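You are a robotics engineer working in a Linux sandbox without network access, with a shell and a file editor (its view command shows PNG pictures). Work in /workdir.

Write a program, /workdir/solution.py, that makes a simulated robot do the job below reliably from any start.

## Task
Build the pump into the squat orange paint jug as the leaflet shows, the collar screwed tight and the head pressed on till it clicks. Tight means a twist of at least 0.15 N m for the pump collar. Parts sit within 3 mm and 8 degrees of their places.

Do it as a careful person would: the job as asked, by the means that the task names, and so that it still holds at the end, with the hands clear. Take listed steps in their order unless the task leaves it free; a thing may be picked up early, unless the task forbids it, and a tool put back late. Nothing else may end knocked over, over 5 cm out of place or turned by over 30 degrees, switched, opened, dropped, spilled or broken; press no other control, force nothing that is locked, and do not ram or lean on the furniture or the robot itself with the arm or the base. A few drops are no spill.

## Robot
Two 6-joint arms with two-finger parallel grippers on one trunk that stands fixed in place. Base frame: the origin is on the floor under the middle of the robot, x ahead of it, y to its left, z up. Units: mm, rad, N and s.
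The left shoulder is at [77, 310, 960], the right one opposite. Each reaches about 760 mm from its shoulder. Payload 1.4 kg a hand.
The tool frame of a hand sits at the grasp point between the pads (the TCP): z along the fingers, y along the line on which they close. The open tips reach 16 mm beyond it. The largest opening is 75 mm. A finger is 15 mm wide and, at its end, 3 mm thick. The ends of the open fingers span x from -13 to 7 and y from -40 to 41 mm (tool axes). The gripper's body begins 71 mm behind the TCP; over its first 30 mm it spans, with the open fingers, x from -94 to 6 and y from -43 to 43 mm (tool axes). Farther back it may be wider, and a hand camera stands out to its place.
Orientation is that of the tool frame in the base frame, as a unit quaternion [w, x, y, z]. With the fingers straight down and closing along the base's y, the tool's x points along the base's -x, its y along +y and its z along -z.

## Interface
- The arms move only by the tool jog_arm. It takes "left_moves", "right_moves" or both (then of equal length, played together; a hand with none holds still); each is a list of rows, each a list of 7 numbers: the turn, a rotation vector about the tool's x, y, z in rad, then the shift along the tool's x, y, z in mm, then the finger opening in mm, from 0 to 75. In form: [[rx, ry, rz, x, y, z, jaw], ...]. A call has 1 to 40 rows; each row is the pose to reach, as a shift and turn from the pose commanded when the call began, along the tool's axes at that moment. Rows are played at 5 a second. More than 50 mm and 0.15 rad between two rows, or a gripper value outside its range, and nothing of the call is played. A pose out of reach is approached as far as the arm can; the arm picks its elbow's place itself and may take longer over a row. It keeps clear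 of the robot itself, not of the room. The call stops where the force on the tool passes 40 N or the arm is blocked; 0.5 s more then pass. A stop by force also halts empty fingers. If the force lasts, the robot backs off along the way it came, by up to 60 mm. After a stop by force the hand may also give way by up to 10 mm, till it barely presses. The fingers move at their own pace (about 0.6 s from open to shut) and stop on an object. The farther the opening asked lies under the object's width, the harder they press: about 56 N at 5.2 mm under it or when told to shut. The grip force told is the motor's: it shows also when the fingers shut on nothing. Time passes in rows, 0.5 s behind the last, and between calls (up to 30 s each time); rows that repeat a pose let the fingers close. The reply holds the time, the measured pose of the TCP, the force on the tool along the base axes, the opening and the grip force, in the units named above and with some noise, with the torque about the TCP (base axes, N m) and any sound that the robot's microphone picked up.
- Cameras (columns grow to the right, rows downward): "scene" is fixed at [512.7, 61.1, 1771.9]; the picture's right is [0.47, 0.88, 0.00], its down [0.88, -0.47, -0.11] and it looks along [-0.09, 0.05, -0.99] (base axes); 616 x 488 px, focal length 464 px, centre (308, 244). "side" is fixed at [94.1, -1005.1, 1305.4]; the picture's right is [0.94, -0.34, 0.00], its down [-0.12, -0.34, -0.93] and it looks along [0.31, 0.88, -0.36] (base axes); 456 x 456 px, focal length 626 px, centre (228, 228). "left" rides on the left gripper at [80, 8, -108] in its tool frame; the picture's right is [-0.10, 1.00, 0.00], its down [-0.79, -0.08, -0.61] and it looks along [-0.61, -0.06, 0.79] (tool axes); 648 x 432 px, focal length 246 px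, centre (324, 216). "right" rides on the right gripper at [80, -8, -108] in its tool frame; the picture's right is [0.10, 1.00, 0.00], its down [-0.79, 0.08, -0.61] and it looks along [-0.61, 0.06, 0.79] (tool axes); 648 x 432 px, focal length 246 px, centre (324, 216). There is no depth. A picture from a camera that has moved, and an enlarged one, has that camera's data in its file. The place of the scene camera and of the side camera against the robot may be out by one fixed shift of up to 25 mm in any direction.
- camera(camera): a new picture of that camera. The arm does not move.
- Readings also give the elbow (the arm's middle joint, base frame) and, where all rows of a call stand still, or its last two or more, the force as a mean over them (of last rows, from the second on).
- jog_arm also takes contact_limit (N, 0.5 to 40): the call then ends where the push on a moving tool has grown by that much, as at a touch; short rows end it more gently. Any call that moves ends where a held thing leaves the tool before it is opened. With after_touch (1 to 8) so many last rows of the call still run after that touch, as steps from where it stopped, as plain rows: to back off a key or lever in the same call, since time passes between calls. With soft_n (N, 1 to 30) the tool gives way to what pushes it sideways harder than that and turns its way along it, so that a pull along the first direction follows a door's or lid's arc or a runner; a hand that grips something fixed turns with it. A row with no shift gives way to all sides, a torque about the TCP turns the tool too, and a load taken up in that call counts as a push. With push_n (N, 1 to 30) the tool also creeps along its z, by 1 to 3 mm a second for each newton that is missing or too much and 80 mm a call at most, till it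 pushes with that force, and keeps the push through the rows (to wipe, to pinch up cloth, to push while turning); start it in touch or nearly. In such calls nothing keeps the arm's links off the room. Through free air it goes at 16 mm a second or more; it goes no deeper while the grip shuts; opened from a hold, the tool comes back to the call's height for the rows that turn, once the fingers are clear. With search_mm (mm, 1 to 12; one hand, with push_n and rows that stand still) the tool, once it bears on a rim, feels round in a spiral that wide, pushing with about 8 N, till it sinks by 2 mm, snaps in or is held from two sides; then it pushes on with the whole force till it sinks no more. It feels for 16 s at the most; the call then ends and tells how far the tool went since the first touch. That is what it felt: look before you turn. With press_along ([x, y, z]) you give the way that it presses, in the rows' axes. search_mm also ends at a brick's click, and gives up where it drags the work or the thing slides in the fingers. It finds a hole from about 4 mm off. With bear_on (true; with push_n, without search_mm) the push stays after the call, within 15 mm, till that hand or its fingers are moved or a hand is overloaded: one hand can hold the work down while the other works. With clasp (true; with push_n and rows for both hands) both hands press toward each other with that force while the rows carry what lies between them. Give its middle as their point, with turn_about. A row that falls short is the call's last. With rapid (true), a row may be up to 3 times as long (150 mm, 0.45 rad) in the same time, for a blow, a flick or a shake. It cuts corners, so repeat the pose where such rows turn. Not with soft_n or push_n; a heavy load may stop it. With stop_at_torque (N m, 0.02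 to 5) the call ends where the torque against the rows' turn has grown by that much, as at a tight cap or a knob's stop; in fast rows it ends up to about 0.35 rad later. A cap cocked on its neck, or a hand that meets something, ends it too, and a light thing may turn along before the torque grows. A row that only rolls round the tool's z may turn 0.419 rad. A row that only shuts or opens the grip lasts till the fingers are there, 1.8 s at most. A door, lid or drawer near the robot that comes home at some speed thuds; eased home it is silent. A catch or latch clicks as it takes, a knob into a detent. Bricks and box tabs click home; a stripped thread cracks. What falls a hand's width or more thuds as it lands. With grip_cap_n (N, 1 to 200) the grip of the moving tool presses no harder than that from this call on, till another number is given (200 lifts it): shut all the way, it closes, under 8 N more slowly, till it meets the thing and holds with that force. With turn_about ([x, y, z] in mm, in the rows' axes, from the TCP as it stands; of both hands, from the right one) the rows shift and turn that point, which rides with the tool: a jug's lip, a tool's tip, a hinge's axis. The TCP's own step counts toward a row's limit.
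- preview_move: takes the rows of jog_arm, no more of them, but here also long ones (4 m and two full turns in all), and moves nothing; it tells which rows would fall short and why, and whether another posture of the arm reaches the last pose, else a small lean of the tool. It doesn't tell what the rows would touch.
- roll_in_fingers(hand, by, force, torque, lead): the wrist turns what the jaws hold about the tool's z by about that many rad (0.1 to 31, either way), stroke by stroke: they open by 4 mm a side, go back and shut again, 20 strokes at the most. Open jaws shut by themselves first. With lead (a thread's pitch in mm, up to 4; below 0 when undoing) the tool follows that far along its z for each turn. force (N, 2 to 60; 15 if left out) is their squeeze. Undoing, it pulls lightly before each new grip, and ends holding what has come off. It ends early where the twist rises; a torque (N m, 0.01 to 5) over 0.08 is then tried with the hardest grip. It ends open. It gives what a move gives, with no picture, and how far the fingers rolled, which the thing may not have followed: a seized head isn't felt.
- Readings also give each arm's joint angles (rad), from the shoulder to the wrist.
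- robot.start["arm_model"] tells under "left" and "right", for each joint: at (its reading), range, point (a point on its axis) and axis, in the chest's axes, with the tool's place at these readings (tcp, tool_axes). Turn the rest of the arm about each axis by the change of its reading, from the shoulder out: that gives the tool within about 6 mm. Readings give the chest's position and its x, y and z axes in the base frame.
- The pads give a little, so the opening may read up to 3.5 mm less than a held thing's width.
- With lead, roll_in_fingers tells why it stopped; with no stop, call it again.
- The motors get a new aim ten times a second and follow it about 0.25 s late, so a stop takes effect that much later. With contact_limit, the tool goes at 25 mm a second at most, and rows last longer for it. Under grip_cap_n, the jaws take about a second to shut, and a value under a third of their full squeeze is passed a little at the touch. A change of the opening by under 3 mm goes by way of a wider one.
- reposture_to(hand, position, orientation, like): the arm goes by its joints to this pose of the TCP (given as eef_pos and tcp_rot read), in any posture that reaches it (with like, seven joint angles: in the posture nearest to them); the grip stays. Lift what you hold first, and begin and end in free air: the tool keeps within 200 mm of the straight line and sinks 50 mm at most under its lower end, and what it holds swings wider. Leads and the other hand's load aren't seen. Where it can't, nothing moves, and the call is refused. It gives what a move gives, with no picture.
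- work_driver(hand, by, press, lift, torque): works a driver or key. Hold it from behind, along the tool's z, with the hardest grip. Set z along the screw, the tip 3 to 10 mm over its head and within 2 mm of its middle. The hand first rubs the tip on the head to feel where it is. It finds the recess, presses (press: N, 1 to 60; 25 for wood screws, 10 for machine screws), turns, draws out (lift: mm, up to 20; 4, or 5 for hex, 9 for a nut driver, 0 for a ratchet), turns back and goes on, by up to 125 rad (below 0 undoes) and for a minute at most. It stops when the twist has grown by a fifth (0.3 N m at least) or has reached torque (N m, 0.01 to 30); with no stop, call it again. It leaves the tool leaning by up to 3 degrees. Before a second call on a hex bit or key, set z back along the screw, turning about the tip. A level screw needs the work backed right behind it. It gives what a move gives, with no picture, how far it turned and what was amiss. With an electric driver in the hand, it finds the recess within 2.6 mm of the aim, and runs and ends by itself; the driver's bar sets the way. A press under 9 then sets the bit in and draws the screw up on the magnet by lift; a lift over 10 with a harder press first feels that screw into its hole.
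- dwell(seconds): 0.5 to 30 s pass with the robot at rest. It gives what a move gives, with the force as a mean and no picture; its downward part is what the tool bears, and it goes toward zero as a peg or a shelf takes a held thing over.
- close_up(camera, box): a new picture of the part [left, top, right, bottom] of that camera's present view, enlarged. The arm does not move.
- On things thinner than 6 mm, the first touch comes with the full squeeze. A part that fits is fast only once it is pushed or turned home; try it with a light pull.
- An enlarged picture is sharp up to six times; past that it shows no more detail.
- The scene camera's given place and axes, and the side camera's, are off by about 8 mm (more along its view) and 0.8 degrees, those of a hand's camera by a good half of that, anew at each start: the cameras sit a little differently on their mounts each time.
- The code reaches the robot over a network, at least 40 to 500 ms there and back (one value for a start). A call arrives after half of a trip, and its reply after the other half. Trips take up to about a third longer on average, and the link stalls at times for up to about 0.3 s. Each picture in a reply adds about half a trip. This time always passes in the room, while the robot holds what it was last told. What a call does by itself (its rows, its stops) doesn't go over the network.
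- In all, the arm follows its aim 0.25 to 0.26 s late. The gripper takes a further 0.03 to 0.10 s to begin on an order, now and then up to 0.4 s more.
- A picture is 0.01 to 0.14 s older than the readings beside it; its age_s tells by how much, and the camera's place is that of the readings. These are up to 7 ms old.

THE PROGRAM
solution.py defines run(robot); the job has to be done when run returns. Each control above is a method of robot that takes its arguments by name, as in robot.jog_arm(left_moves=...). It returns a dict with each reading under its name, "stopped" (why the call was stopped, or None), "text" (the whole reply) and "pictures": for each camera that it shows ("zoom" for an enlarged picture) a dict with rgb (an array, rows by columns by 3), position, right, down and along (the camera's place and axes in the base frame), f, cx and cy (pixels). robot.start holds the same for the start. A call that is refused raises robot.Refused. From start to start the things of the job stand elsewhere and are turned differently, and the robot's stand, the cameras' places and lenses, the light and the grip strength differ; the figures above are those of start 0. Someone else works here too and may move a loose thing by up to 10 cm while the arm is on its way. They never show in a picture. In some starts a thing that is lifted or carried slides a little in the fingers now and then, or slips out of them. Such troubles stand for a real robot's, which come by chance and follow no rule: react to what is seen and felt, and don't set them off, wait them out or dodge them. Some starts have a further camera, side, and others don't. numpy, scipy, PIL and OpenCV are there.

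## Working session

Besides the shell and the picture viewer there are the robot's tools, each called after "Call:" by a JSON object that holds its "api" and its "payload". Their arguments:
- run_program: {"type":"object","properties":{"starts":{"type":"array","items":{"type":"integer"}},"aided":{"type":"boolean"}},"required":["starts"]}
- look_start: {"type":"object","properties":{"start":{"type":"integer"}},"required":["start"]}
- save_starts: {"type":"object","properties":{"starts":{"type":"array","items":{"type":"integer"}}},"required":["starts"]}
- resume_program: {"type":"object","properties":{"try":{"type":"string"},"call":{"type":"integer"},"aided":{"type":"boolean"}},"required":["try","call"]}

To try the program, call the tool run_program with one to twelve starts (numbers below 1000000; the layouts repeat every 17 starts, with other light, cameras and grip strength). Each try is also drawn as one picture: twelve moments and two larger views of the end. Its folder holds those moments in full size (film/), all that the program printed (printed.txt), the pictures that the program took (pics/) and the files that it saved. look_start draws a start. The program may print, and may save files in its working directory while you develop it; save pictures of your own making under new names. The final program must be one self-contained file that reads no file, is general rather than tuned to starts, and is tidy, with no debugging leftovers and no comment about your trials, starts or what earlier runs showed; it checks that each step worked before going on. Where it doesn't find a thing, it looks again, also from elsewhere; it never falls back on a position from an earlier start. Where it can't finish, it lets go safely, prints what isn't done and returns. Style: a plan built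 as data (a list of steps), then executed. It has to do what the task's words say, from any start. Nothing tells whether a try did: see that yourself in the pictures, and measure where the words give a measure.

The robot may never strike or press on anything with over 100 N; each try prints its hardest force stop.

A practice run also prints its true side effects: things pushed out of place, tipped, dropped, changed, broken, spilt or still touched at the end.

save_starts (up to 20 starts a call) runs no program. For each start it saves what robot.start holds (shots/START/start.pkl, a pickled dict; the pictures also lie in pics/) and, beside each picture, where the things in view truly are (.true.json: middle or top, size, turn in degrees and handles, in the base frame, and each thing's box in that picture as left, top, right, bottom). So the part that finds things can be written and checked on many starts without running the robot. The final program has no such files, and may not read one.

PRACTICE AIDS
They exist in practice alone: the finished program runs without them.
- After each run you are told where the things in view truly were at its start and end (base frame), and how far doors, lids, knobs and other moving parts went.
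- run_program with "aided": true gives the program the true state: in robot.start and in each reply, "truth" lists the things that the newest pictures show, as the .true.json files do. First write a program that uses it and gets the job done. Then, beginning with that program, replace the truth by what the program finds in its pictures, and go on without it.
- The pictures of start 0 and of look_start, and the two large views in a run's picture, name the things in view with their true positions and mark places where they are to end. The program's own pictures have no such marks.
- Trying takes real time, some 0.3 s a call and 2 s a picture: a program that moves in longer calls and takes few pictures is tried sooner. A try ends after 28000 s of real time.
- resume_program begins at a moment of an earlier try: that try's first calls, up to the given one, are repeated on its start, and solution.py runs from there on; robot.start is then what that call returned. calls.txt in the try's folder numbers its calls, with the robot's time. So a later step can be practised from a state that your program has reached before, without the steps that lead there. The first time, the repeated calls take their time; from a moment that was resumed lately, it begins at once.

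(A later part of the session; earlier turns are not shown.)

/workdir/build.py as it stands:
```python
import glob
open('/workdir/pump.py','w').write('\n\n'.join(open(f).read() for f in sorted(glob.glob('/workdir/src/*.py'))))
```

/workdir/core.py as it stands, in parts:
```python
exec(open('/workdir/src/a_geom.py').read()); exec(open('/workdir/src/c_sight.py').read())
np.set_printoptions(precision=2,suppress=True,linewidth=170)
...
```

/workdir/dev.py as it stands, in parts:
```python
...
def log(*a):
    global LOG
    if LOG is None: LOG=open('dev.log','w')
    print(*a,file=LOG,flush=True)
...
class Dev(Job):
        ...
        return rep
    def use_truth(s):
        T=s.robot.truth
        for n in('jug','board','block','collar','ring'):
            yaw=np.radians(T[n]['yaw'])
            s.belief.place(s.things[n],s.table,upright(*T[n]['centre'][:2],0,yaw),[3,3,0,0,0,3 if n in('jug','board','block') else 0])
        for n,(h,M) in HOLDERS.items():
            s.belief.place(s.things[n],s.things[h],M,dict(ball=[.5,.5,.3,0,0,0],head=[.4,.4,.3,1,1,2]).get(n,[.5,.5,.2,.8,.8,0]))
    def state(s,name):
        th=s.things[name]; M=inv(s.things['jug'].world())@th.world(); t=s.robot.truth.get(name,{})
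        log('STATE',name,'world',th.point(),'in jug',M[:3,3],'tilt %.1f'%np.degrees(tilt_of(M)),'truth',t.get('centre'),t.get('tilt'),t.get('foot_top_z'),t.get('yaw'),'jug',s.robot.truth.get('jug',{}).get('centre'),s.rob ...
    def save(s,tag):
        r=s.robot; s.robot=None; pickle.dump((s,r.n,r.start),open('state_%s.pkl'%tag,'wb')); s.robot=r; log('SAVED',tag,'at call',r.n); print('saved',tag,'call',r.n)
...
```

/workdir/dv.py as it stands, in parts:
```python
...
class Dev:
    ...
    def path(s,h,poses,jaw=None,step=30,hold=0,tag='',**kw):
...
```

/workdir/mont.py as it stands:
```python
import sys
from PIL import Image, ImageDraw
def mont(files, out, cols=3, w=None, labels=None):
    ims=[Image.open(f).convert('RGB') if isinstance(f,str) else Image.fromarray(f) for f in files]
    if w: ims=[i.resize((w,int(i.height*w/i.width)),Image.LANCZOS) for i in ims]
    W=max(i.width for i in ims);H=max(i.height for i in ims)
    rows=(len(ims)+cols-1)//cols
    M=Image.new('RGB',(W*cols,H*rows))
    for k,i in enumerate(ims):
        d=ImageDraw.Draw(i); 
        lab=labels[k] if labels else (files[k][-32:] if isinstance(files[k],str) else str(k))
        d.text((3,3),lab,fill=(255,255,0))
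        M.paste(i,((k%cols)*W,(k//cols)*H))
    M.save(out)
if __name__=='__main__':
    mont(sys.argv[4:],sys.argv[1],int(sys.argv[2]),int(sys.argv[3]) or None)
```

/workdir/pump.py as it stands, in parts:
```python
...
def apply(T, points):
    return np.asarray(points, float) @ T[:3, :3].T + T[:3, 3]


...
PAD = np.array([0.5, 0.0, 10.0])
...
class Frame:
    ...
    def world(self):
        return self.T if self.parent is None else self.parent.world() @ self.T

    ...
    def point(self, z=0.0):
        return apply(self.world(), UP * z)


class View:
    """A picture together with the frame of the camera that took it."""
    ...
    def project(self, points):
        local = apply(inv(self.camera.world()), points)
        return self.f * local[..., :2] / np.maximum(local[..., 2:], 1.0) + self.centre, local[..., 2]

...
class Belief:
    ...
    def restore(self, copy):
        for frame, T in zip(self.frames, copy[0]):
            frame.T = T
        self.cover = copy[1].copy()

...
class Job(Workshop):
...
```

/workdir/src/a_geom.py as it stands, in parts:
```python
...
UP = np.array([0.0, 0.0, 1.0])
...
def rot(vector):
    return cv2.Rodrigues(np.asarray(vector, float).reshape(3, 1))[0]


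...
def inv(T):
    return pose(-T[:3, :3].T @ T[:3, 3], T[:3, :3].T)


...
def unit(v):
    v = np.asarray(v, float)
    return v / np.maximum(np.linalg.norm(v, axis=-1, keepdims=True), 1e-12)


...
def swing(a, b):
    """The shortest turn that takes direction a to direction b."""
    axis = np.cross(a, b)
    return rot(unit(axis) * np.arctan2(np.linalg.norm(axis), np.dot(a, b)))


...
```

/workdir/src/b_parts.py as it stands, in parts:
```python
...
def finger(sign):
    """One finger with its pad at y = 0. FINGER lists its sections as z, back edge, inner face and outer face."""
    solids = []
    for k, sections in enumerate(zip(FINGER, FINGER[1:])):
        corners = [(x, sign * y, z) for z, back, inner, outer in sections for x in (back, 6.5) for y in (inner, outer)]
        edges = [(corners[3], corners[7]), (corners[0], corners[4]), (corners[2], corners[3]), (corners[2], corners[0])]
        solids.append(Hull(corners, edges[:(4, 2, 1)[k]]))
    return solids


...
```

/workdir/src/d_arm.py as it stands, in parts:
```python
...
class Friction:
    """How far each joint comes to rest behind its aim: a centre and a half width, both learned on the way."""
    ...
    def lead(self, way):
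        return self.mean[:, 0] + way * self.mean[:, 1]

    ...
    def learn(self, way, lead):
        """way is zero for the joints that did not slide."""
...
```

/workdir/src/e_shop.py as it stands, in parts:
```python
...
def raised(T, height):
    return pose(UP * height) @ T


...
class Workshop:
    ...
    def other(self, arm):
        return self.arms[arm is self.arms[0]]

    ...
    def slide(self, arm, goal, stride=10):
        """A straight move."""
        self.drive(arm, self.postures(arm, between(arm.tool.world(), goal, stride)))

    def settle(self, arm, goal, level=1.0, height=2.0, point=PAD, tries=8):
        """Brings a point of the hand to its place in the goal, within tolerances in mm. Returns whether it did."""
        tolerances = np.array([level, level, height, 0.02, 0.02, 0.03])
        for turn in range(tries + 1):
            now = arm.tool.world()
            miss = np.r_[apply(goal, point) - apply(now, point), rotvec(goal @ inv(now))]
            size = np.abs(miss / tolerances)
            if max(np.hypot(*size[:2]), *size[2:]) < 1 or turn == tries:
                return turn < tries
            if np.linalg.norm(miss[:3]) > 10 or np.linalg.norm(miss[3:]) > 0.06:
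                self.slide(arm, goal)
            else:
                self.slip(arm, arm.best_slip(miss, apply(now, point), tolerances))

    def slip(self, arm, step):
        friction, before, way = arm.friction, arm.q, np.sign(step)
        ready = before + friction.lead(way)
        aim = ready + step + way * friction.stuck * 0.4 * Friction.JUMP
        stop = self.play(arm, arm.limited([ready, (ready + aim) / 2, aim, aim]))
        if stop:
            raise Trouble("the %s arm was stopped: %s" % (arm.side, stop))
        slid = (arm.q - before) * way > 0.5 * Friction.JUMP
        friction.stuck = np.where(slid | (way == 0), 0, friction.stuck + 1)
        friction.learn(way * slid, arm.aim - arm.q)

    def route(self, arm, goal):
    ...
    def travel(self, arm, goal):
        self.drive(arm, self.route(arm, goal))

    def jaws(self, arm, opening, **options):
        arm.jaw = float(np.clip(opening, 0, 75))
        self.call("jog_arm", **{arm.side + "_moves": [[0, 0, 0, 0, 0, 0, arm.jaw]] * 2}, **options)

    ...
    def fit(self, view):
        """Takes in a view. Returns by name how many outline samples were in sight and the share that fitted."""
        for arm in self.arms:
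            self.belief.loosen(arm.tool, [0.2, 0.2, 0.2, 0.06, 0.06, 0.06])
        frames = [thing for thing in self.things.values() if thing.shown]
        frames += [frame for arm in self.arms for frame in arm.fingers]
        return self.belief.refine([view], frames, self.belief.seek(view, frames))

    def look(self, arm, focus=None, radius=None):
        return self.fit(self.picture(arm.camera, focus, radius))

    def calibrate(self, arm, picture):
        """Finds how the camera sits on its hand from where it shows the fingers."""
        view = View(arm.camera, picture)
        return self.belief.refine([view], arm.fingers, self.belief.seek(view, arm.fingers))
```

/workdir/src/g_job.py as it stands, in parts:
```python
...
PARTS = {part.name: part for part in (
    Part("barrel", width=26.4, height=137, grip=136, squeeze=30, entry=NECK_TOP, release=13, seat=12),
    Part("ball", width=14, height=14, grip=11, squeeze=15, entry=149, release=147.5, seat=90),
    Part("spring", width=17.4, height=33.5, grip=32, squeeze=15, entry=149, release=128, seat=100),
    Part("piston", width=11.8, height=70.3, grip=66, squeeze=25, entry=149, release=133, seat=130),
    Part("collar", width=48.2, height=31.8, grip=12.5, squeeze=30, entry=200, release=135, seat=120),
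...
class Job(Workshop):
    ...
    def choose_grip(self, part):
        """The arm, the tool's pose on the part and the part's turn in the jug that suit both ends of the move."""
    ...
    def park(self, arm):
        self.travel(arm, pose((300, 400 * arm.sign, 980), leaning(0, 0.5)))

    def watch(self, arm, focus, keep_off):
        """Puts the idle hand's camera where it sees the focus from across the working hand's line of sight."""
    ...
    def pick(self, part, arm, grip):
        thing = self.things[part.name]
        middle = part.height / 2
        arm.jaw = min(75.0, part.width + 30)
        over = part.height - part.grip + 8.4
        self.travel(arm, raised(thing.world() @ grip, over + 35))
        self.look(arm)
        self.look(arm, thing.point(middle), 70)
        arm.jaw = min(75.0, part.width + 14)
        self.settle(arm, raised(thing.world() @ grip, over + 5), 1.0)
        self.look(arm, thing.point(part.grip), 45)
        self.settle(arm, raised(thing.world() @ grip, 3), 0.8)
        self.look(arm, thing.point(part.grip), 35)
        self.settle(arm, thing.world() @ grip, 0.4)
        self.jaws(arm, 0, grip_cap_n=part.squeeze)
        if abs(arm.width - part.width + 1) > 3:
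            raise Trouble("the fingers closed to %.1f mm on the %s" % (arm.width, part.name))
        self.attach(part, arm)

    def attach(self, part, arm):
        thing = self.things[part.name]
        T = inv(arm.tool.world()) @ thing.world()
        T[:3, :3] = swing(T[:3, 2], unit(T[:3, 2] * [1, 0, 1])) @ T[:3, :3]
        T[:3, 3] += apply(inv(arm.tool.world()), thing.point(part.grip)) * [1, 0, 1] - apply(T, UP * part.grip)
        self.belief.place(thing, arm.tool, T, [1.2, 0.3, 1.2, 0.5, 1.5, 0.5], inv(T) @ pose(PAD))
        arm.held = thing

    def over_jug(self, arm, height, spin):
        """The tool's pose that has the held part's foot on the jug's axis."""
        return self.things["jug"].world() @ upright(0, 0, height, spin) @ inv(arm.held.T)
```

Call:
{"api": "run_program", "payload": {"starts": [2,9], "aided": true}}

```text
start 2: the program ran to its end; ended at 95 s after 56 calls; force stops 0; side effects: none; picture: runs/011_start2/film.png
truly, at the start (base frame, mm): squat paint jug middle [601.0, -59.0, 807.0], turned -59.0 degrees; pump barrel middle [483.0, 197.0, 820.0], turned -71.0 degrees; valve ball middle [456.0, 108.0, 761.0], turned -161.0 degrees; pump spring middle [508.0, 126.0, 769.0], turned -161.0 degrees; pump piston middle [431.0, 179.0, 787.0], turned -161.0 degrees; dose ring middle [445.0, -314.0, 746.0], turned 158.0 degrees; pump collar middle [460.0, -72.0, 756.0], turned -90.0 degrees; pump head middle [505.0, -241.0, 776.0], turned -6.0 degrees; drying board middle [471.0, 156.0, 787.0], turned -71.0 degrees; peg block middle [505.0, -234.0, 758.0], turned -96.0 degrees
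truly, at the end (base frame, mm): squat paint jug middle [601.0, -59.0, 807.0], turned -59.0 degrees; pump barrel middle [483.0, 197.0, 820.0], turned -71.0 degrees; valve ball middle [456.0, 108.0, 761.0], turned -161.0 degrees; pump spring middle [508.0, 126.0, 769.0], turned -161.0 degrees; pump piston middle [431.0, 179.0, 787.0], turned -161.0 degrees; dose ring middle [445.0, -314.0, 746.0], turned 158.0 degrees; pump collar middle [460.0, -72.0, 756.0], turned -90.0 degrees; pump head middle [505.0, -241.0, 776.0], turned -6.0 degrees; drying board middle [471.0, 156.0, 787.0], turned -71.0 degrees; peg block middle [505.0, -234.0, 758.0], turned -96.0 degrees; pump leaflet middle [794.0, -50.0, 873.0], turned -90.0 degrees

start 9: the program ran to its end; ended at 136 s after 77 calls; force stops 0; side effects: none; picture: runs/011_start9/film.png
truly, at the start (base frame, mm): squat paint jug middle [555.0, -52.0, 807.0], turned -105.0 degrees; pump barrel middle [532.0, 157.0, 820.0], turned -111.0 degrees; valve ball middle [454.0, 106.0, 761.0], turned 159.0 degrees; pump spring middle [506.0, 87.0, 769.0], turned 159.0 degrees; pump piston middle [481.0, 176.0, 787.0], turned 159.0 degrees; dose ring middle [440.0, -313.0, 746.0], turned 143.0 degrees; pump collar middle [432.0, -140.0, 756.0], turned -95.0 degrees; pump head middle [580.0, -219.0, 776.0], turned -15.0 degrees; peg block middle [582.0, -212.0, 758.0], turned -105.0 degrees; drying board middle [497.0, 133.0, 787.0], turned -111.0 degrees
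truly, at the end (base frame, mm): squat paint jug middle [555.0, -52.0, 807.0], turned -105.0 degrees; pump barrel middle [532.0, 157.0, 820.0], turned -111.0 degrees; valve ball middle [454.0, 106.0, 761.0], turned 159.0 degrees; pump spring middle [506.0, 87.0, 769.0], turned 159.0 degrees; pump piston middle [481.0, 176.0, 787.0], turned 159.0 degrees; dose ring middle [440.0, -313.0, 746.0], turned 143.0 degrees; pump collar middle [432.0, -140.0, 756.0], turned -95.0 degrees; pump head middle [580.0, -219.0, 776.0], turned -15.0 degrees; drying board middle [497.0, 133.0, 787.0], turned -111.0 degrees; pump leaflet middle [756.0, -44.0, 873.0], turned -91.0 degrees; peg block middle [582.0, -212.0, 758.0], turned -105.0 degrees
```

```bash
cd /workdir; cat runs/011*/dev.log; grep -v slip runs/012*/dev.log
```

```text
  #1 drive l 16 asked [ -5.  267.9 -23. ] err [0.6 0.1 2.3] F [1.5 0.3 0.9] w 75.2
  #2 drive r 16 asked [258.9  82.  -42.4] err [-0.2  1.  -1.9] F [-0.5  0.9  0.6] w 74.9
     slip [ 0.  -7.   0.   0.   7.8  5.2] got [-0.9 -4.4  2.8 -6.8  2.1  2. ] c [-2.  -4.9  3.2 -2.8 -0.2  2.1] h [ 3.5 10.9  2.   8.8  9.6  6.1]
     slip [ 0.  -7.   5.   0.   0.  -5.9] got [-0.3 -6.5  4.8 -2.1 -1.1 -9.2] c [-2.  -5.   3.3 -2.8 -0.2  3.1] h [ 3.5 11.   2.1  8.8  9.6  5.3]
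  #4 settle r True calls 2 from [-0.4  1.1 -2.7] left [0.3 0.1 1.5] tol 0.5 2.5
     slip [ 0.   0.   5.   0.  10.4 11.2] got [-1.  -0.2  4.6 -3.2  9.5 13.3] c [-2.  -5.   3.4 -2.8  0.1  2.4] h [ 3.5 11.   2.2  8.8  9.8  4.8]
  #5 settle r True calls 1 from [0.2 1.6 1.2] left [ 0.5 -0.1 -0.2] tol 0.5 2.5
     slip [  0.    9.9  -8.7   0.  -13.7  -3.6] got [ -0.3   2.   -1.7   0.4 -18.6  -1.4] c [-2.  -5.   3.4 -2.8  1.7  2.4] h [ 3.5 11.   2.2  8.8  8.5  4.8]
     slip [ 0.   8.2 -7.4  0.   4.5  0. ] got [-0.2  6.  -7.9 -2.4  9.7 -0. ] c [-2.  -3.2  2.9 -2.8  0.3  2.4] h [ 3.5 12.2  2.5  8.8  7.6  4.8]
     slip [ 0.   0.   5.   0.  -6.6 -3.5] got [-0.8  0.2  5.3  1.1 -9.  -1.3] c [-2.  -3.2  2.8 -2.8  1.   2.4] h [ 3.5 12.2  2.5  8.8  7.2  4.8]
     slip [ 0.  0. -5.  0.  0.  0.] got [-0.7  0.9 -2.1  1.   0.3  1.3] c [-2.  -3.2  2.8 -2.8  1.   2.4] h [ 3.5 12.2  2.5  8.8  7.2  4.8]
     slip [0.  0.  0.  0.  0.  4.2] got [-0.7 -0.1  1.   2.7 -1.4  4.5] c [-2.  -3.2  2.8 -2.8  1.   2.3] h [ 3.5 12.2  2.5  8.8  7.2  4.8]
     slip [ 0.   0.  -5.4  0.  -3.9 -9.5] got [ 1.  -0.2 -4.3 -1.4 -2.4 -4.7] c [-2.  -3.2  2.4 -2.8  0.5  0.6] h [ 3.5 12.2  2.7  8.8  7.4  5.8]
     slip [  0.    0.    0.    0.    0.  -10.1] got [-0.2 -1.   0.4 -1.1  0.3 -9.8] c [-2.  -3.2  2.4 -2.8  0.5  0.5] h [ 3.5 12.2  2.7  8.8  7.4  5.8]
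  #12 settle r True calls 7 from [-0.8 -2.9  1.8] left [ 0.2 -0.1  1.3] tol 0.5 2.5
     slip [  0.  -20.   27.9   0.    0.   -5.2] got [ -0.6 -21.3  28.5   0.1   0.8  -4.8] c [-2.  -2.6  2.2 -2.8  0.5  0.4] h [ 3.5 12.   2.6  8.8  7.4  5.8]
  #13 settle r True calls 1 from [5.5 2.9 0.3] left [-0.  -0.4  0.4] tol 0.5 2.5
  #15 settle r True calls 2 from [-1. -2.  2.] left [-0.4  0.  -1.2] tol 0.5 2.5
  #18 settle r True calls 3 from [-1.   1.4 -1.8] left [-0.6 -0.2 -0.3] tol 1.2 1.0
  #26 settle r False calls 8 from [-3.3 -3.1 -1.1] left [-0.9 -0.8 -0.2] tol 1.2 1.0
  #34 settle r False calls 8 from [-4.5  2.5 -1.4] left [ 0.2 -0.   0.8] tol 1.2 1.0
  #35 drive r 26 asked [-264.1 -337.9   18.3] err [0.9 0.2 2.2] F [ 2.8 -0.4  0.4] w 74.9
  #36 drive l 18 asked [ 220.3 -200.2  -21.4] err [-2.7  1.  -4.9] F [-2.3  0.9 -0.1] w 75.2
  #41 settle l True calls 5 from [-3.9  0.9 -4.1] left [ 0.4 -0.1 -2. ] tol 0.5 2.5
  #45 settle l True calls 4 from [ 4.3  1.4 -3.5] left [-0.4  0.  -2. ] tol 0.5 2.5
  #46 settle l True calls 1 from [-2.  -1.1 -1.2] left [0.3 0.2 0.3] tol 0.5 2.5
  #50 settle l True calls 4 from [-2.5 -0.7 -1. ] left [ 0.4 -0.1  0.7] tol 0.5 2.5
  #52 settle l True calls 2 from [2.8 0.7 0.8] left [-0.1  0.4 -1.6] tol 0.5 2.5
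  #53 settle l True calls 1 from [-5.3  4.  -5.2] left [-0.7  0.4 -0. ] tol 1.2 1.0
  #55 settle l True calls 2 from [ 2.1 -4.3  4.2] left [-0.9  0.2  0.1] tol 1.2 1.0
  #56 settle l True calls 1 from [ 1.6 -3.2 -5.5] left [ 1.  -0.5  0.7] tol 1.2 1.0
  #1 drive l 10 asked [ 40.3 -65.5 -21.4] err [-0.5  0.3  1.9] F [1.  1.  0.8] w 75.1
  #2 drive r 16 asked [249.7  64.5 -42.5] err [1.2 2.7 0.2] F [1.6 2.4 1.5] w 75.0
     slip [ 0.  -8.3 10.2  0.  12.3  0. ] got [ 0.8 -2.6  9.3  0.6 14.3 -0.2] c [-1.5 -2.4  2.3  4.6  0.4 -1.6] h [ 3.2 10.5  3.2  4.   3.1  6. ]
     slip [ 0. -7.  0.  0.  0.  0.] got [ 0.9 -3.2  0.   5.   0.2  0.7] c [-1.5 -2.4  2.3  4.6  0.4 -1.6] h [ 3.2 10.5  3.2  4.   3.1  6. ]
     slip [ 0.   0.  -5.   0.   0.  -9.2] got [ 0.6  0.4 -0.3  1.5  1.  -8.3] c [-1.5 -2.4  2.3  4.6  0.4 -1.9] h [ 3.2 10.5  3.2  4.   3.1  6.2]
     slip [ 0.   0.  -5.4  0.   4.   9.9] got [-0.7  1.  -4.4  6.8  1.9 12.2] c [-1.5 -2.4  1.2  4.6  1.1 -3.1] h [ 3.2 10.5  3.9  4.   3.6  5.1]
     slip [ 0.   0.  -6.9  0.   0.  -3.5] got [-0.  -0.2 -6.6  7.8  2.9 -3.3] c [-1.5 -2.4  1.1  4.6  1.1 -3.1] h [ 3.2 10.5  4.   4.   3.6  5.1]
     slip [ 0.   0.   0.  -8.3  0.  10.2] got [ 1.3 -1.4  2.7 -8.2  4.  10.3] c [-1.5 -2.4  1.1  4.5  1.1 -3.1] h [ 3.2 10.5  4.   4.1  3.6  5.1]
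     slip [ 0.   0.   0.   0.   0.  -3.5] got [ 0.3 -0.9  1.5 -0.8  1.1 -2.8] c [-1.5 -2.4  1.1  4.5  1.1 -3.3] h [ 3.2 10.5  4.   4.1  3.6  5.2]
     slip [ 0.   7.  -5.   0.   0.   3.5] got [ 0.5  3.6 -3.3  4.5  4.   6.1] c [-1.5 -0.7  0.6  4.5  1.1 -4. ] h [ 3.2 11.1  4.2  4.1  3.6  4.8]
  #10 settle r False calls 8 from [ 1.1  2.9 -0.5] left [-0.8 -0.8 -1. ] tol 0.5 2.5
     slip [  0.    0.    0.    0.    0.  -19.9] got [  0.1  -0.5   0.6   0.3   2.4 -20.9] c [-1.5 -0.7  0.6  4.5  1.1 -3.7] h [ 3.2 11.1  4.2  4.1  3.6  4.7]
     slip [ 0.   0.  -5.   0.   0.   7.8] got [-1.7  0.2 -3.7  3.4 -0.6  5.4] c [-1.5 -0.7  0.2  4.5  1.1 -3.1] h [ 3.2 11.1  4.3  4.1  3.6  5. ]
     slip [ 0.   0.   0.   0.  -5.3  0. ] got [ 0.6 -0.3  1.3 -1.   0.4  0.4] c [-1.5 -0.7  0.2  4.5  1.1 -3.1] h [ 3.2 11.1  4.3  4.1  3.6  5. ]
     slip [ 0.   0.  -5.   0.   0.  13.1] got [-1.6  0.7 -6.8  2.7 -1.5 12.2] c [-1.5 -0.7  0.8  4.5  1.1 -2.8] h [ 3.2 11.1  4.1  4.1  3.6  5.1]
     slip [ 0.   0.   0.   0.  -6.3 -7.8] got [-0.7 -1.2  4.1 -2.  -6.8 -9.4] c [-1.5 -0.7  0.8  4.5  1.3 -2.3] h [ 3.2 11.1  4.1  4.1  3.5  4.9]
  #15 settle r True calls 5 from [-1.   0.7 -1.3] left [-0.1 -0.4  0.6] tol 0.5 2.5
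     slip [  0.   12.8 -11.4   0.  -12.9   0. ] got [ 1.3 12.2 -5.7 -0.7 -5.1 -0.3] c [-1.5 -0.5 -1.1  4.5 -1.2 -2.3] h [ 3.2 11.1  4.5  4.1  4.5  4.9]
     slip [ 0.   0.  -5.   0.  -3.8  0. ] got [  0.8   0.5 -11.1   4.3  -1.   -1.3] c [-1.5 -0.5  0.6  4.5 -1.2 -2.3] h [ 3.2 11.1  4.2  4.1  4.5  4.9]
  #17 settle r True calls 2 from [-1.3 -3.1  2.5] left [0.5 0.2 1.8] tol 0.5 2.5
     slip [  0.  -20.8  29.7   0.    0.   -5.8] got [ -0.4 -15.4  27.9  -0.5  -0.3 -10.5] c [-1.5 -3.1  1.4  4.5 -1.2 -0.6] h [ 3.2 13.6  4.7  4.1  4.5  4.4]
     slip [0.  0.  0.  0.  0.  8.6] got [-1.   2.2  0.5  2.7 -2.1  9.2] c [-1.5 -3.1  1.4  4.5 -1.2 -0.8] h [ 3.2 13.6  4.7  4.1  4.5  4.3]
     slip [ 0.  -7.5  0.   0.   0.   0. ] got [ 0.7 -2.2 -2.8 11.6 -1.9 -2.3] c [-1.5 -3.1  1.4  4.5 -1.2 -0.8] h [ 3.2 13.6  4.7  4.1  4.5  4.3]
     slip [ 0.   0.  -8.7  0.   3.7  3.5] got [ -0.4   1.8 -14.7   6.6   3.9   1.7] c [-1.5 -3.1  3.4  4.5 -1.3 -0.8] h [ 3.2 13.6  3.9  4.1  4.5  4.3]
  #21 settle r True calls 4 from [5.8 3.2 0.9] left [ 0.1 -0.3  0.9] tol 0.5 2.5
  #29 settle r False calls 8 from [-0.9 -1.9  2.6] left [-0.3  0.3 -0.9] tol 0.5 2.5
  #32 settle r True calls 3 from [-0.9  1.7 -1.4] left [-0.2 -0.4  0.5] tol 1.2 1.0
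  #40 settle r False calls 8 from [-2.9 -3.3 -0.3] left [1.5 0.  2.4] tol 1.2 1.0
  #45 settle r True calls 5 from [-2.1  3.3  1.2] left [-0.2 -0.5  1. ] tol 1.2 1.0
  #46 drive r 26 asked [-263.8 -337.4   18.1] err [0.3 0.  3.2] F [2.  0.4 0.9] w 75.0
  #47 drive l 18 asked [ 220.6 -199.2  -21.7] err [ 0.1 -2.6 -1.9] F [-2.4  1.  -0.7] w 75.1
  #49 settle l True calls 2 from [-1.  -2.8 -1.1] left [-0.1  0.3  0.1] tol 0.5 2.5
  #52 settle l True calls 3 from [ 3.8  1.8 -1.4] left [0.3 0.  1. ] tol 0.5 2.5
  #56 settle l True calls 4 from [-1.3 -1.1  1.8] left [0.1 0.2 1. ] tol 0.5 2.5
  #63 settle l True calls 7 from [-2.8 -0.7 -0.2] left [-0.2  0.3 -0.1] tol 0.5 2.5
  #69 settle l True calls 6 from [2.2 1.1 0. ] left [-0.1 -0.2 -0.7] tol 0.5 2.5
  #74 settle l True calls 5 from [-5.4  3.4 -4.3] left [ 0.5 -0.3  0.2] tol 1.2 1.0
  #76 settle l True calls 2 from [ 3.4 -5.   4.4] left [ 0.  -0.3  0.9] tol 1.2 1.0
  #77 settle l True calls 1 from [ 2.6 -3.7 -4.6] left [ 0.1  1.2 -0.4] tol 1.2 1.0grep: runs/012*/dev.log: No such file or directory
```

```bash
cd /workdir; python3 - <<'E'
s=open('src/e_shop.py').read()
s=s.replace('''        friction, before, way = arm.friction, arm.q, np.sign(step)
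        ready = before + friction.lead(way)
''','''        friction, before, way = arm.friction, arm.q + arm.angles, np.sign(step)
        ready = arm.q + friction.lead(way)
''')
s=s.replace('''        slid = (arm.q - before) * way > 0.5 * Friction.JUMP
        friction.stuck = np.where(slid | (way == 0), 0, friction.stuck + 1)
        friction.learn(way * slid, arm.aim - arm.q)
''','''        gone = (arm.q + arm.angles - before) / 2
        slid = np.sign(gone) * (np.abs(gone) > 0.4 * Friction.JUMP + 0.0005)
        friction.stuck = np.where((slid == way) | (way == 0), 0, friction.stuck + 1)
        friction.learn(slid, arm.aim - arm.q)
''')
s=s.replace('''            size = np.abs(miss / tolerances)
            if max(np.hypot(*size[:2]), *size[2:]) < 1 or turn == tries:
                return turn < tries
''','''            size = np.abs(miss / tolerances)
            there = max(np.hypot(*size[:2]), size[2], size[3:].max() / 1.5) < 1 + 0.1 * max(turn - 3, 0)
            if there or turn == tries:
                return there
''')
open('src/e_shop.py','w').write(s)
s=open('src/g_job.py').read()
s=s.replace("over + 5), 1.0)","over + 6), 2, 2.5)").replace("grip, 3), 0.8)","grip, 5), 1.5, 2.5)").replace('''grip, 0.4)
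        self.jaws(arm, 0, grip_cap_n=part.squeeze)
''','''grip, 1.0, 1.0)
        self.peek(arm)
        self.jaws(arm, 0, grip_cap_n=part.squeeze)
        self.peek(arm)
''')
s=s.replace('''    def attach(self''','''    def peek(self, arm):
        pass

    def attach(self''')
open('src/g_job.py','w').write(s)
s=open('dev.py').read()
s=s.replace('''    def use_truth(s):''','''    def peek(s,arm):
        if s.peeking: s.look(s.other(arm),apply(arm.tool.world(),PAD),30)
    peeking=False
    def use_truth(s):''')
open('dev.py','w').write(s)
E
cat > solution.py <<'E'
import sys; sys.path.insert(0,'/workdir')
from dev import *
def run(robot):
    J=Dev(robot); J.use_truth()
    for a in J.arms: J.calibrate(a,robot.start['pictures'][a.side])
    P=PARTS['barrel']; t=time.process_time(); arm,grip,spin=J.choose_grip(P); th=J.things['barrel']; jug=J.things['jug']
    log(arm.side,'lean',np.degrees(np.arccos(-grip[2,2])),'spin',np.degrees(spin),time.process_time()-t)
    o=J.other(arm); J.watch(o,th.point(130),[raised(th.world()@grip,z) for z in (0,50,100)]); J.look(o); J.peeking=True
    J.pick(P,arm,grip); J.look(arm,th.point(120),45); J.state('barrel')
    T=arm.tool.world()
    J.slide(arm,raised(T,30),5); J.look(o); J.slide(arm,raised(T,100),8); J.look(o); J.look(arm,th.point(70),80); J.state('barrel')
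    J.park(o)
    J.travel(arm,J.over_jug(arm,P.entry+15,spin))
    J.watch(o,jug.point(150),[J.over_jug(arm,z,spin) for z in (P.entry+15,80,P.release)])
    J.look(o); J.look(arm); J.look(o,th.point(50),70); J.look(o,th.point(110),35); J.look(o,th.point(55),35); J.look(o,th.point(0),35);J.state('barrel')
    J.misc=(arm,spin); J.save('barrel_over')
E
python3 build.py
```

```text
(no output)
```

Call:
{"api": "run_program", "payload": {"starts": [2], "aided": true}}

```text
start 2: the program ran to its end; ended at 66 s after 31 calls; force stops 0; side effects: pump barrel is still touched; picture: runs/012_start2/film.png
truly, at the start (base frame, mm): squat paint jug middle [601.0, -59.0, 807.0], turned -59.0 degrees; pump barrel middle [483.0, 197.0, 820.0], turned -71.0 degrees; valve ball middle [456.0, 108.0, 761.0], turned -161.0 degrees; pump spring middle [508.0, 126.0, 769.0], turned -161.0 degrees; pump piston middle [431.0, 179.0, 787.0], turned -161.0 degrees; dose ring middle [445.0, -314.0, 746.0], turned 158.0 degrees; pump collar middle [460.0, -72.0, 756.0], turned -90.0 degrees; pump head middle [505.0, -241.0, 776.0], turned -6.0 degrees; drying board middle [471.0, 156.0, 787.0], turned -71.0 degrees; peg block middle [505.0, -234.0, 758.0], turned -96.0 degrees
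truly, at the end (base frame, mm): squat paint jug middle [601.0, -59.0, 807.0], turned -59.0 degrees; pump barrel middle [595.0, -55.0, 963.0], turned -100.0 degrees; valve ball middle [456.0, 108.0, 761.0], turned -161.0 degrees; pump spring middle [508.0, 126.0, 769.0], turned -161.0 degrees; pump piston middle [431.0, 179.0, 787.0], turned -161.0 degrees; dose ring middle [445.0, -314.0, 746.0], turned 158.0 degrees; pump collar middle [460.0, -72.0, 756.0], turned -90.0 degrees; pump head middle [505.0, -241.0, 776.0], turned -6.0 degrees; drying board middle [471.0, 156.0, 787.0], turned -71.0 degrees; pump leaflet middle [794.0, -50.0, 873.0], turned -90.0 degrees; peg block middle [505.0, -234.0, 758.0], turned -96.0 degrees
saved barrel_over call 31
```

```bash
cd /workdir; d=$(ls -d runs/* | tail -1); cat $d/dev.log; cd $d; python3 ../../mont.py ../../v/a.png 3 560 $(ls p0*.jpg | tail -n +5| head -15)
```

```text
right lean 54.99999999999999 spin -39.99999999999999 2.8738051120000003
  #1 drive l 15 asked [ 49.3 141.8 -63.4] err [-0.2  0.4  2.6] F [ 0.7 -0.3  0. ] w 75.2
p000 #2 left f245 1.5s dtool [-1.3 -0.9 -1.2] jug:58/0.94 barrel:11/0.98 ball:12/0.72 spring:25/0.89 piston:45/0.95 collar:57/0.94 ring:32/0.88 head:45/0.83 board:205/0.86 block:37/0.92 leftF:70/0.98 rightF:14/0.97
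  #3 drive r 22 asked [179.8 323.7 -61.9] err [-0.9 -1.8 -1.8] F [-2.3 -4.  -0.8] w 55.8
p001 #4 right f245 1.7s dtool [ 14.4 -12.2   4.4] barrel:194/0.95 board:73/0.94 rightF:58/0.98
p002 #5 right f432 0.3s dtool [-0.1 -0.1  0.3] barrel:339/0.92 board:129/0.94 rightF:73/0.99
  #6 drive r 4 asked [-14.1  12.8 -31.7] err [ 0.  -0.5 -0.4] F [0.9 0.2 1.3] w 40.1
  #6 settle r True calls 1 from [ 14.4 -13.1  31.6] left [ 0.1 -0.5 -0.4] tol 2 2.5
p003 #7 right f684 1.9s dtool [ 0.5 -1.5 -0.3] barrel:497/0.93 rightF:112/0.97
  #8 drive r 2 asked [ -0.4   1.9 -10.5] err [0.1 0.6 0.3] F [-0.1 -0.4  1.6] w 40.1
  #8 settle r True calls 1 from [ 0.4 -2.  10.5] left [0.2 0.6 0.4] tol 1.5 2.5
p004 #9 right f879 1.7s dtool [-0.3  0.2  0.3] barrel:544/0.93 rightF:134/0.95
  #13 settle r True calls 4 from [-0.1  0.9  5.8] left [ 0.4 -0.   0.2] tol 1.0 1.0
p005 #14 left f1473 1.5s dtool [-0.3  0.5 -0.4] jug:36/0.78 barrel:40/0.98
p006 #16 left f1473 0.4s dtool [-0.3  0.1 -0.3] jug:36/0.79 barrel:40/0.97
p007 #17 right f680 1.4s dtool [ 0.1  0.3 -0.8] barrel:372/0.92 board:179/0.87 rightF:86/0.97
STATE barrel world [481.6 198.4 750.6] in jug [-283.1   26.4   11.7] tilt 0.6 truth [483.0, 197.0, 821.0] 0 [752.0, 889.0] -71.0 jug [601.0, -59.0, 807.0] -59.0
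  #18 drive r 7 asked [-0. -0. 30.] err [ 0.8  1.  -2.6] F [-0.1 -0.1 -1.6] w 25.7
p008 #19 left f245 0.5s dtool [-0.3  0.4 -0.4] jug:59/0.94 barrel:14/0.92 ball:12/0.78 spring:25/0.94 piston:45/0.95 collar:58/0.93 ring:32/0.85 head:45/0.84 board:206/0.86 block:37/0.91 leftF:70/0.98
  #20 drive r 10 asked [ 0.1 -0.7 79.1] err [ 0.4  1.8 -1.5] F [-4.9 -6.2 -2.2] w 25.7
p009 #21 left f245 0.5s dtool [-0.2  0.1  0.1] jug:59/0.93 ball:12/0.79 spring:25/0.92 piston:47/0.96 collar:58/0.93 ring:32/0.86 head:45/0.85 board:217/0.86 block:37/0.91 leftF:70/0.98
p010 #22 right f376 0.3s dtool [ 0.7 -0.4 -0.4] barrel:287/0.89 rightF:58/0.99
STATE barrel world [482.1 199.7 848.3] in jug [-283.8   28.2  109.6] tilt 0.4 truth [482.0, 199.0, 926.0] 1 [857.0, 995.0] -70.0 jug [601.0, -59.0, 807.0] -59.0
  #23 drive l 11 asked [-50.3 126.3  40.8] err [-1.5 -0.2 -3.2] F [-0.1 -0.1 -1.2] w 75.2
  #24 drive r 23 asked [ 117.  -255.8   39.6] err [-2.   2.6 -3.4] F [2.9 2.9 1.1] w 25.7
  #25 drive l 24 asked [ 228.2 -329.1  -31.1] err [ 2.  -2.   2.3] F [1.4 0.1 0.6] w 75.2
p011 #26 left f245 1.7s dtool [-0.1  2.3 -2.9] jug:89/0.98 collar:85/0.91 ring:34/0.92 head:51/0.89 block:56/0.95 leftF:70/0.91
p012 #27 right f245 1.3s dtool [-0.1 11.1 18.4] barrel:187/0.92 leftF:23/0.77 rightF:44/0.99
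p013 #28 left f816 0.4s dtool [ 0.  -0.1 -0.2] leftF:112/0.92
p014 #29 left f1473 0.4s dtool [-0. -0. -0.] 
p015 #30 left f1473 0.4s dtool [-0. -0. -0.] 
p016 #31 left f1473 1.6s dtool [-0.3 -0.5  0.1] jug:56/0.94
STATE barrel world [602.1 -44.5 903.4] in jug [-12.5   9.2 164.7] tilt 1.8 truth [595.0, -55.0, 963.0] 1 [894.0, 1032.0] -100.0 jug [601.0, -59.0, 807.0] -59.0
SAVED barrel_over at call 31
```

View /workdir/v/a.png

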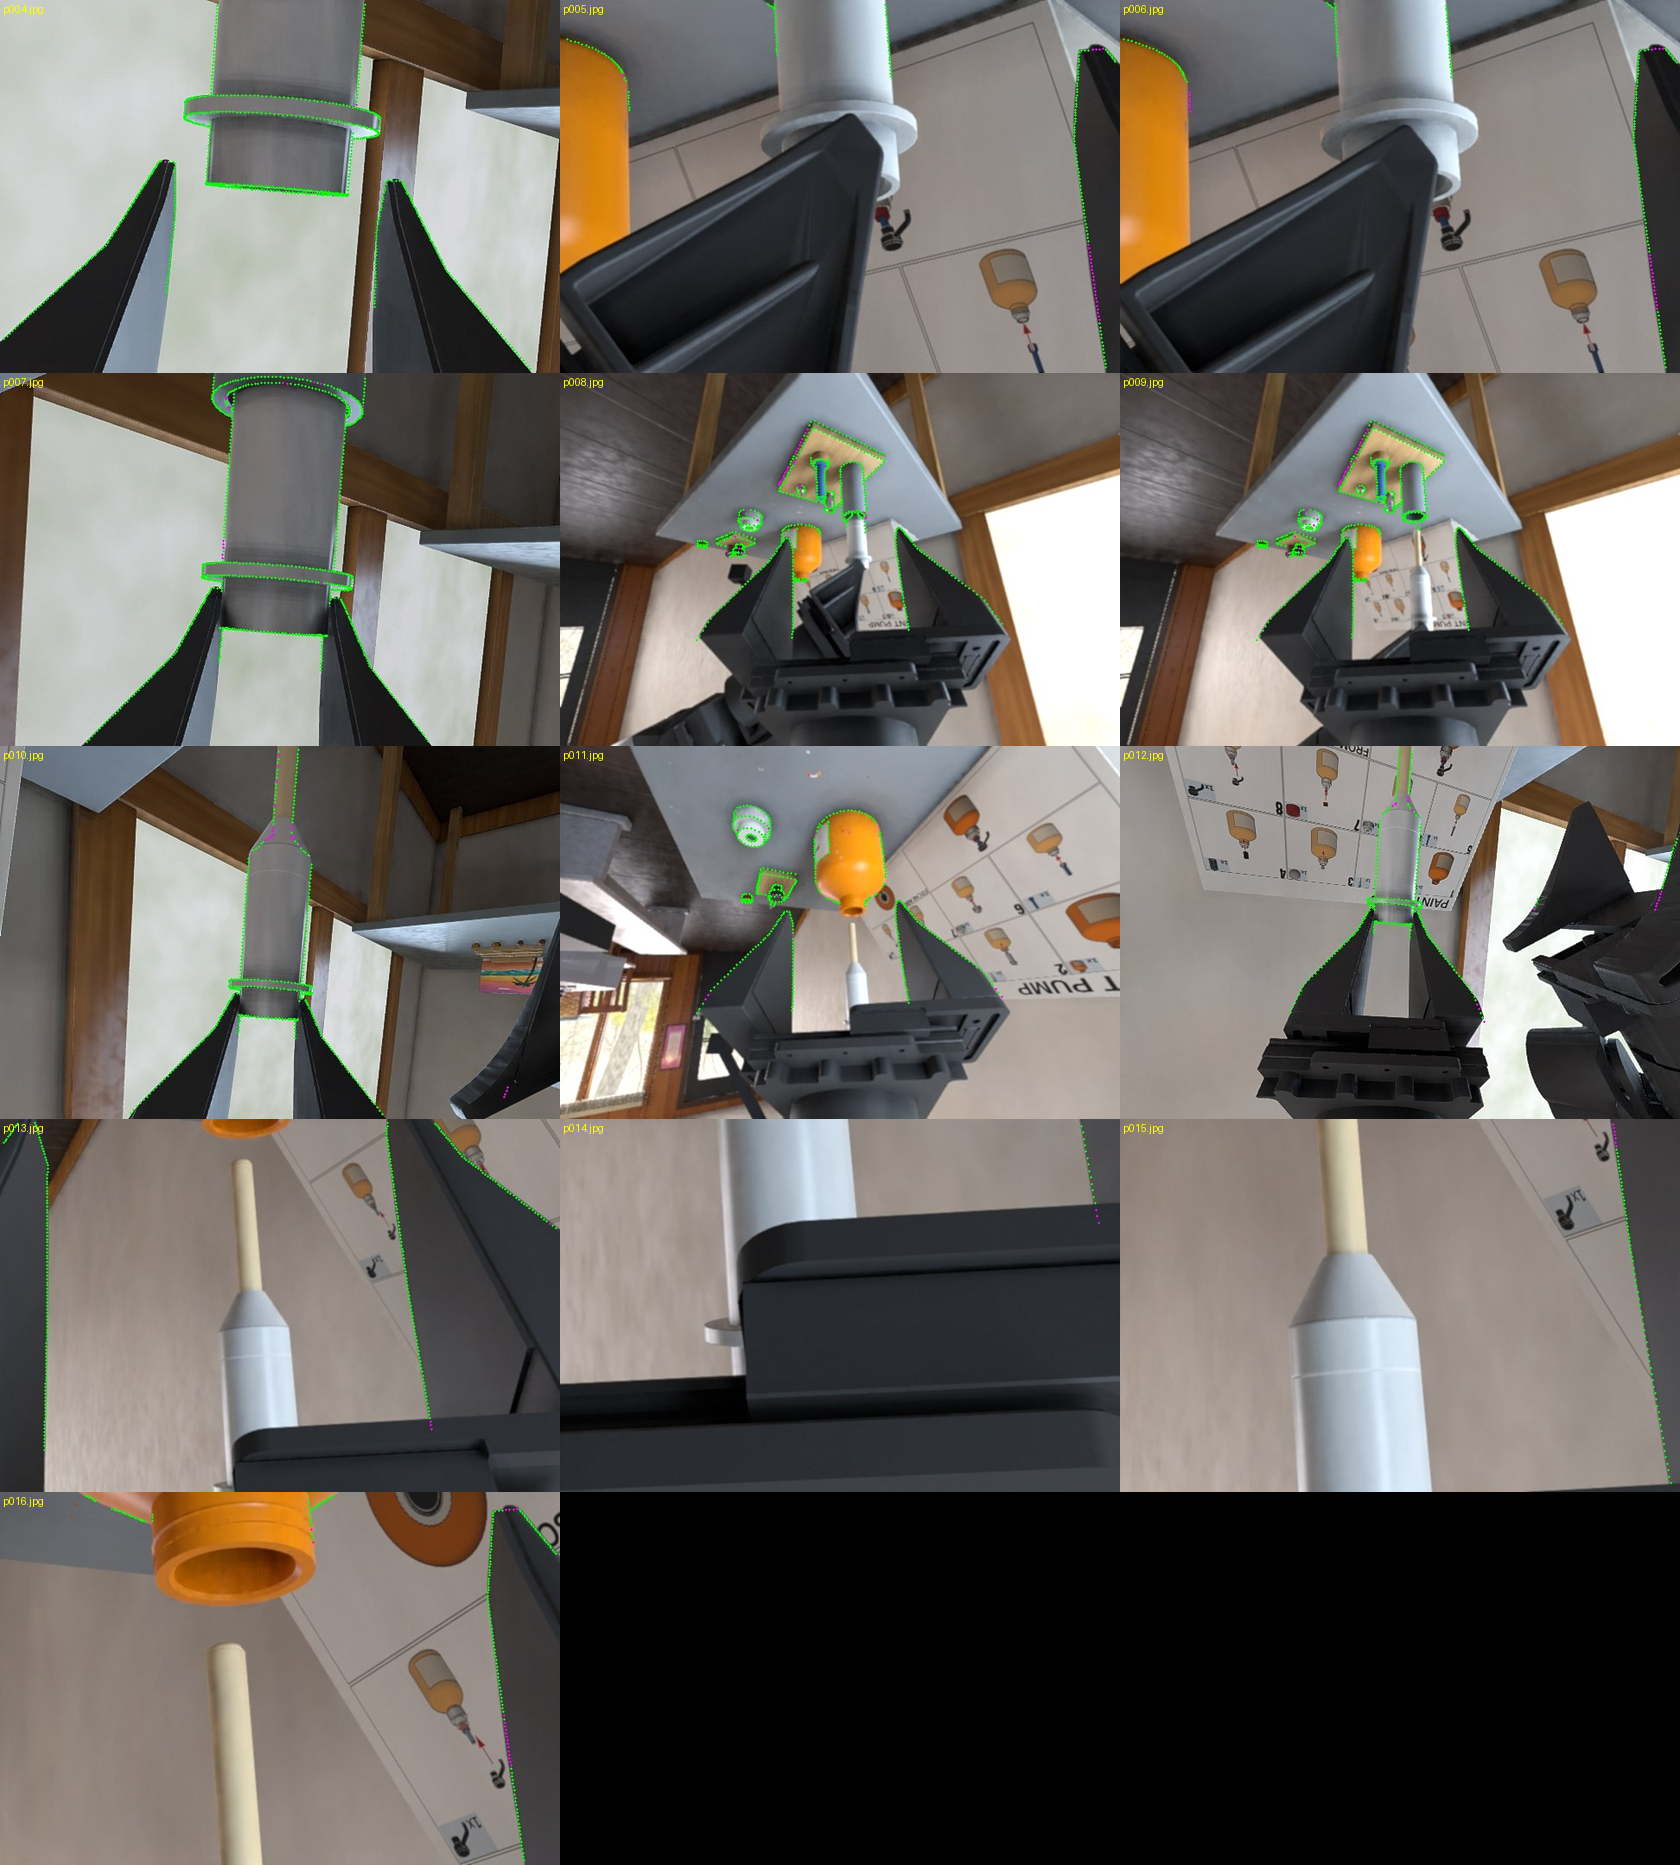

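```bash
cd /workdir; python3 - <<'E'
s=open('src/a_geom.py').read()
s=s.replace('''    axis = np.cross(a, b)
    return rot(''','''    axis = np.cross(a, b) + [1e-11, 0, 0]
    return rot(''')
open('src/a_geom.py','w').write(s)
s=open('src/b_parts.py').read()
s=s.replace("edges[:(4, 2, 1)[k]]","edges[:(4, 2, 0)[k]]")
open('src/b_parts.py','w').write(s)
s=open('src/e_shop.py').read()
s=s.replace('''        frames += [frame for arm in self.arms for frame in arm.fingers]
''','''        frames += [frame for arm in self.arms if arm.held or arm.camera is view.camera for frame in arm.fingers]
''')
open('src/e_shop.py','w').write(s)
E
python3 build.py; cat > replay.py <<'E'
from dev import *
from mont import mont
import glob
class Dummy:
    Refused=Exception
    def __init__(s,n): s.start=pickle.load(open('/workdir/shots/%d/start.pkl'%(n%17),'rb'))
def load(path,after=False):
    d=pickle.load(open(path,'rb')); J=Job(Dummy(0)); fr=J.belief.frames
    for f,(n,p,sh) in zip(fr,d['frames']): f.parent=None if p is None else fr[p]; f.shown=sh
    J.belief.restore(d['after' if after else 'copy'])
    for a in J.arms:
        a.held=next((t for t in J.things.values() if t.parent is a.tool),None)
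    cam=next(f for f in fr if f.name==d['cam'])
    v=View(cam,dict(rgb=d['rgb'],f=d['f'],cx=d['centre'][0]+.5,cy=d['centre'][1]+.5))
    return J,v,d
def section(v,frame,rr,z0,z1,k=10):
    W=frame.world(); e=apply(inv(W),v.camera.point()); side=unit(np.cross(UP,e))
    R,Z=np.meshgrid(np.arange(-rr,rr,1/k),np.arange(z1,z0,-1/k)); P=apply(W,R[...,None]*side+Z[...,None]*UP)
    px=v.project(P)[0].astype(np.float32); im=np.clip(cv2.remap(v.rgb,px[...,0],px[...,1],cv2.INTER_CUBIC)*1.2,0,255).astype(np.uint8)
    for z in range(int(np.ceil(z0)),int(z1)+1):
        y=int(round((z1-z)*k)); cv2.line(im,(0,y),(14 if z%5==0 else 5,y),(255,0,0),1)
        if z%10==0: cv2.putText(im,str(z),(16,y+4),0,.4,(255,0,0))
    for s in frame.solids:
        if isinstance(s,Lathe) and np.allclose(s.T,np.eye(4)):
            for r,z in s.rz:
                for sg in(1,-1): cv2.circle(im,(int(round((rr+sg*r)*k)),int(round((z1-z)*k))),2,(0,255,0),-1)
    return im
E
python3 - <<'E'
from replay import *
ims=[]
J,v,d=load('runs/012_start2/p011.pkl');print(J.fit(v))
for n,(a,b) in (('013',(-5,130)),('016',(-25,50)),('015',(25,110))):
    _,v2,_=load('runs/012_start2/p%s.pkl'%n); v2.camera=v.camera
    print({k:(a,round(b,2)) for k,(a,b) in J.fit(v2).items() if a},J.things['barrel'].point())
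    ims.append(section(v2,J.things['barrel'],22,a,b,7 if n=='013' else 10))
J,v,d=load('runs/012_start2/p010.pkl',1);ims.append(section(v,J.things['barrel'],22,10,140,7))
mont(ims,'v/a.png',4)
E
```

```text
{'jug': (144, np.float64(0.9432603622386684)), 'barrel': (50, np.float64(0.9567041691438882)), 'ball': (0, 0.0), 'spring': (0, 0.0), 'piston': (0, 0.0), 'collar': (85, np.float64(0.9211815835972165)), 'ring': (34, np.float64(0.92520490853852)), 'head': (51, np.float64(0.8975682111317799)), 'board': (0, 0.0), 'block': (56, np.float64(0.9447225425393798)), 'left finger': (64, np.float64(0.9330795326489735)), 'right finger': (0, 0.0)}
{'jug': (96, np.float64(0.85)), 'barrel': (168, np.float64(0.85)), 'left finger': (112, np.float64(0.92))} [604.8 -72.6 888.1]
{'jug': (401, np.float64(0.95)), 'barrel': (131, np.float64(0.8))} [605.2 -75.1 887.4]
{'barrel': (223, np.float64(0.78))} [604.7 -74.1 887.5]
```

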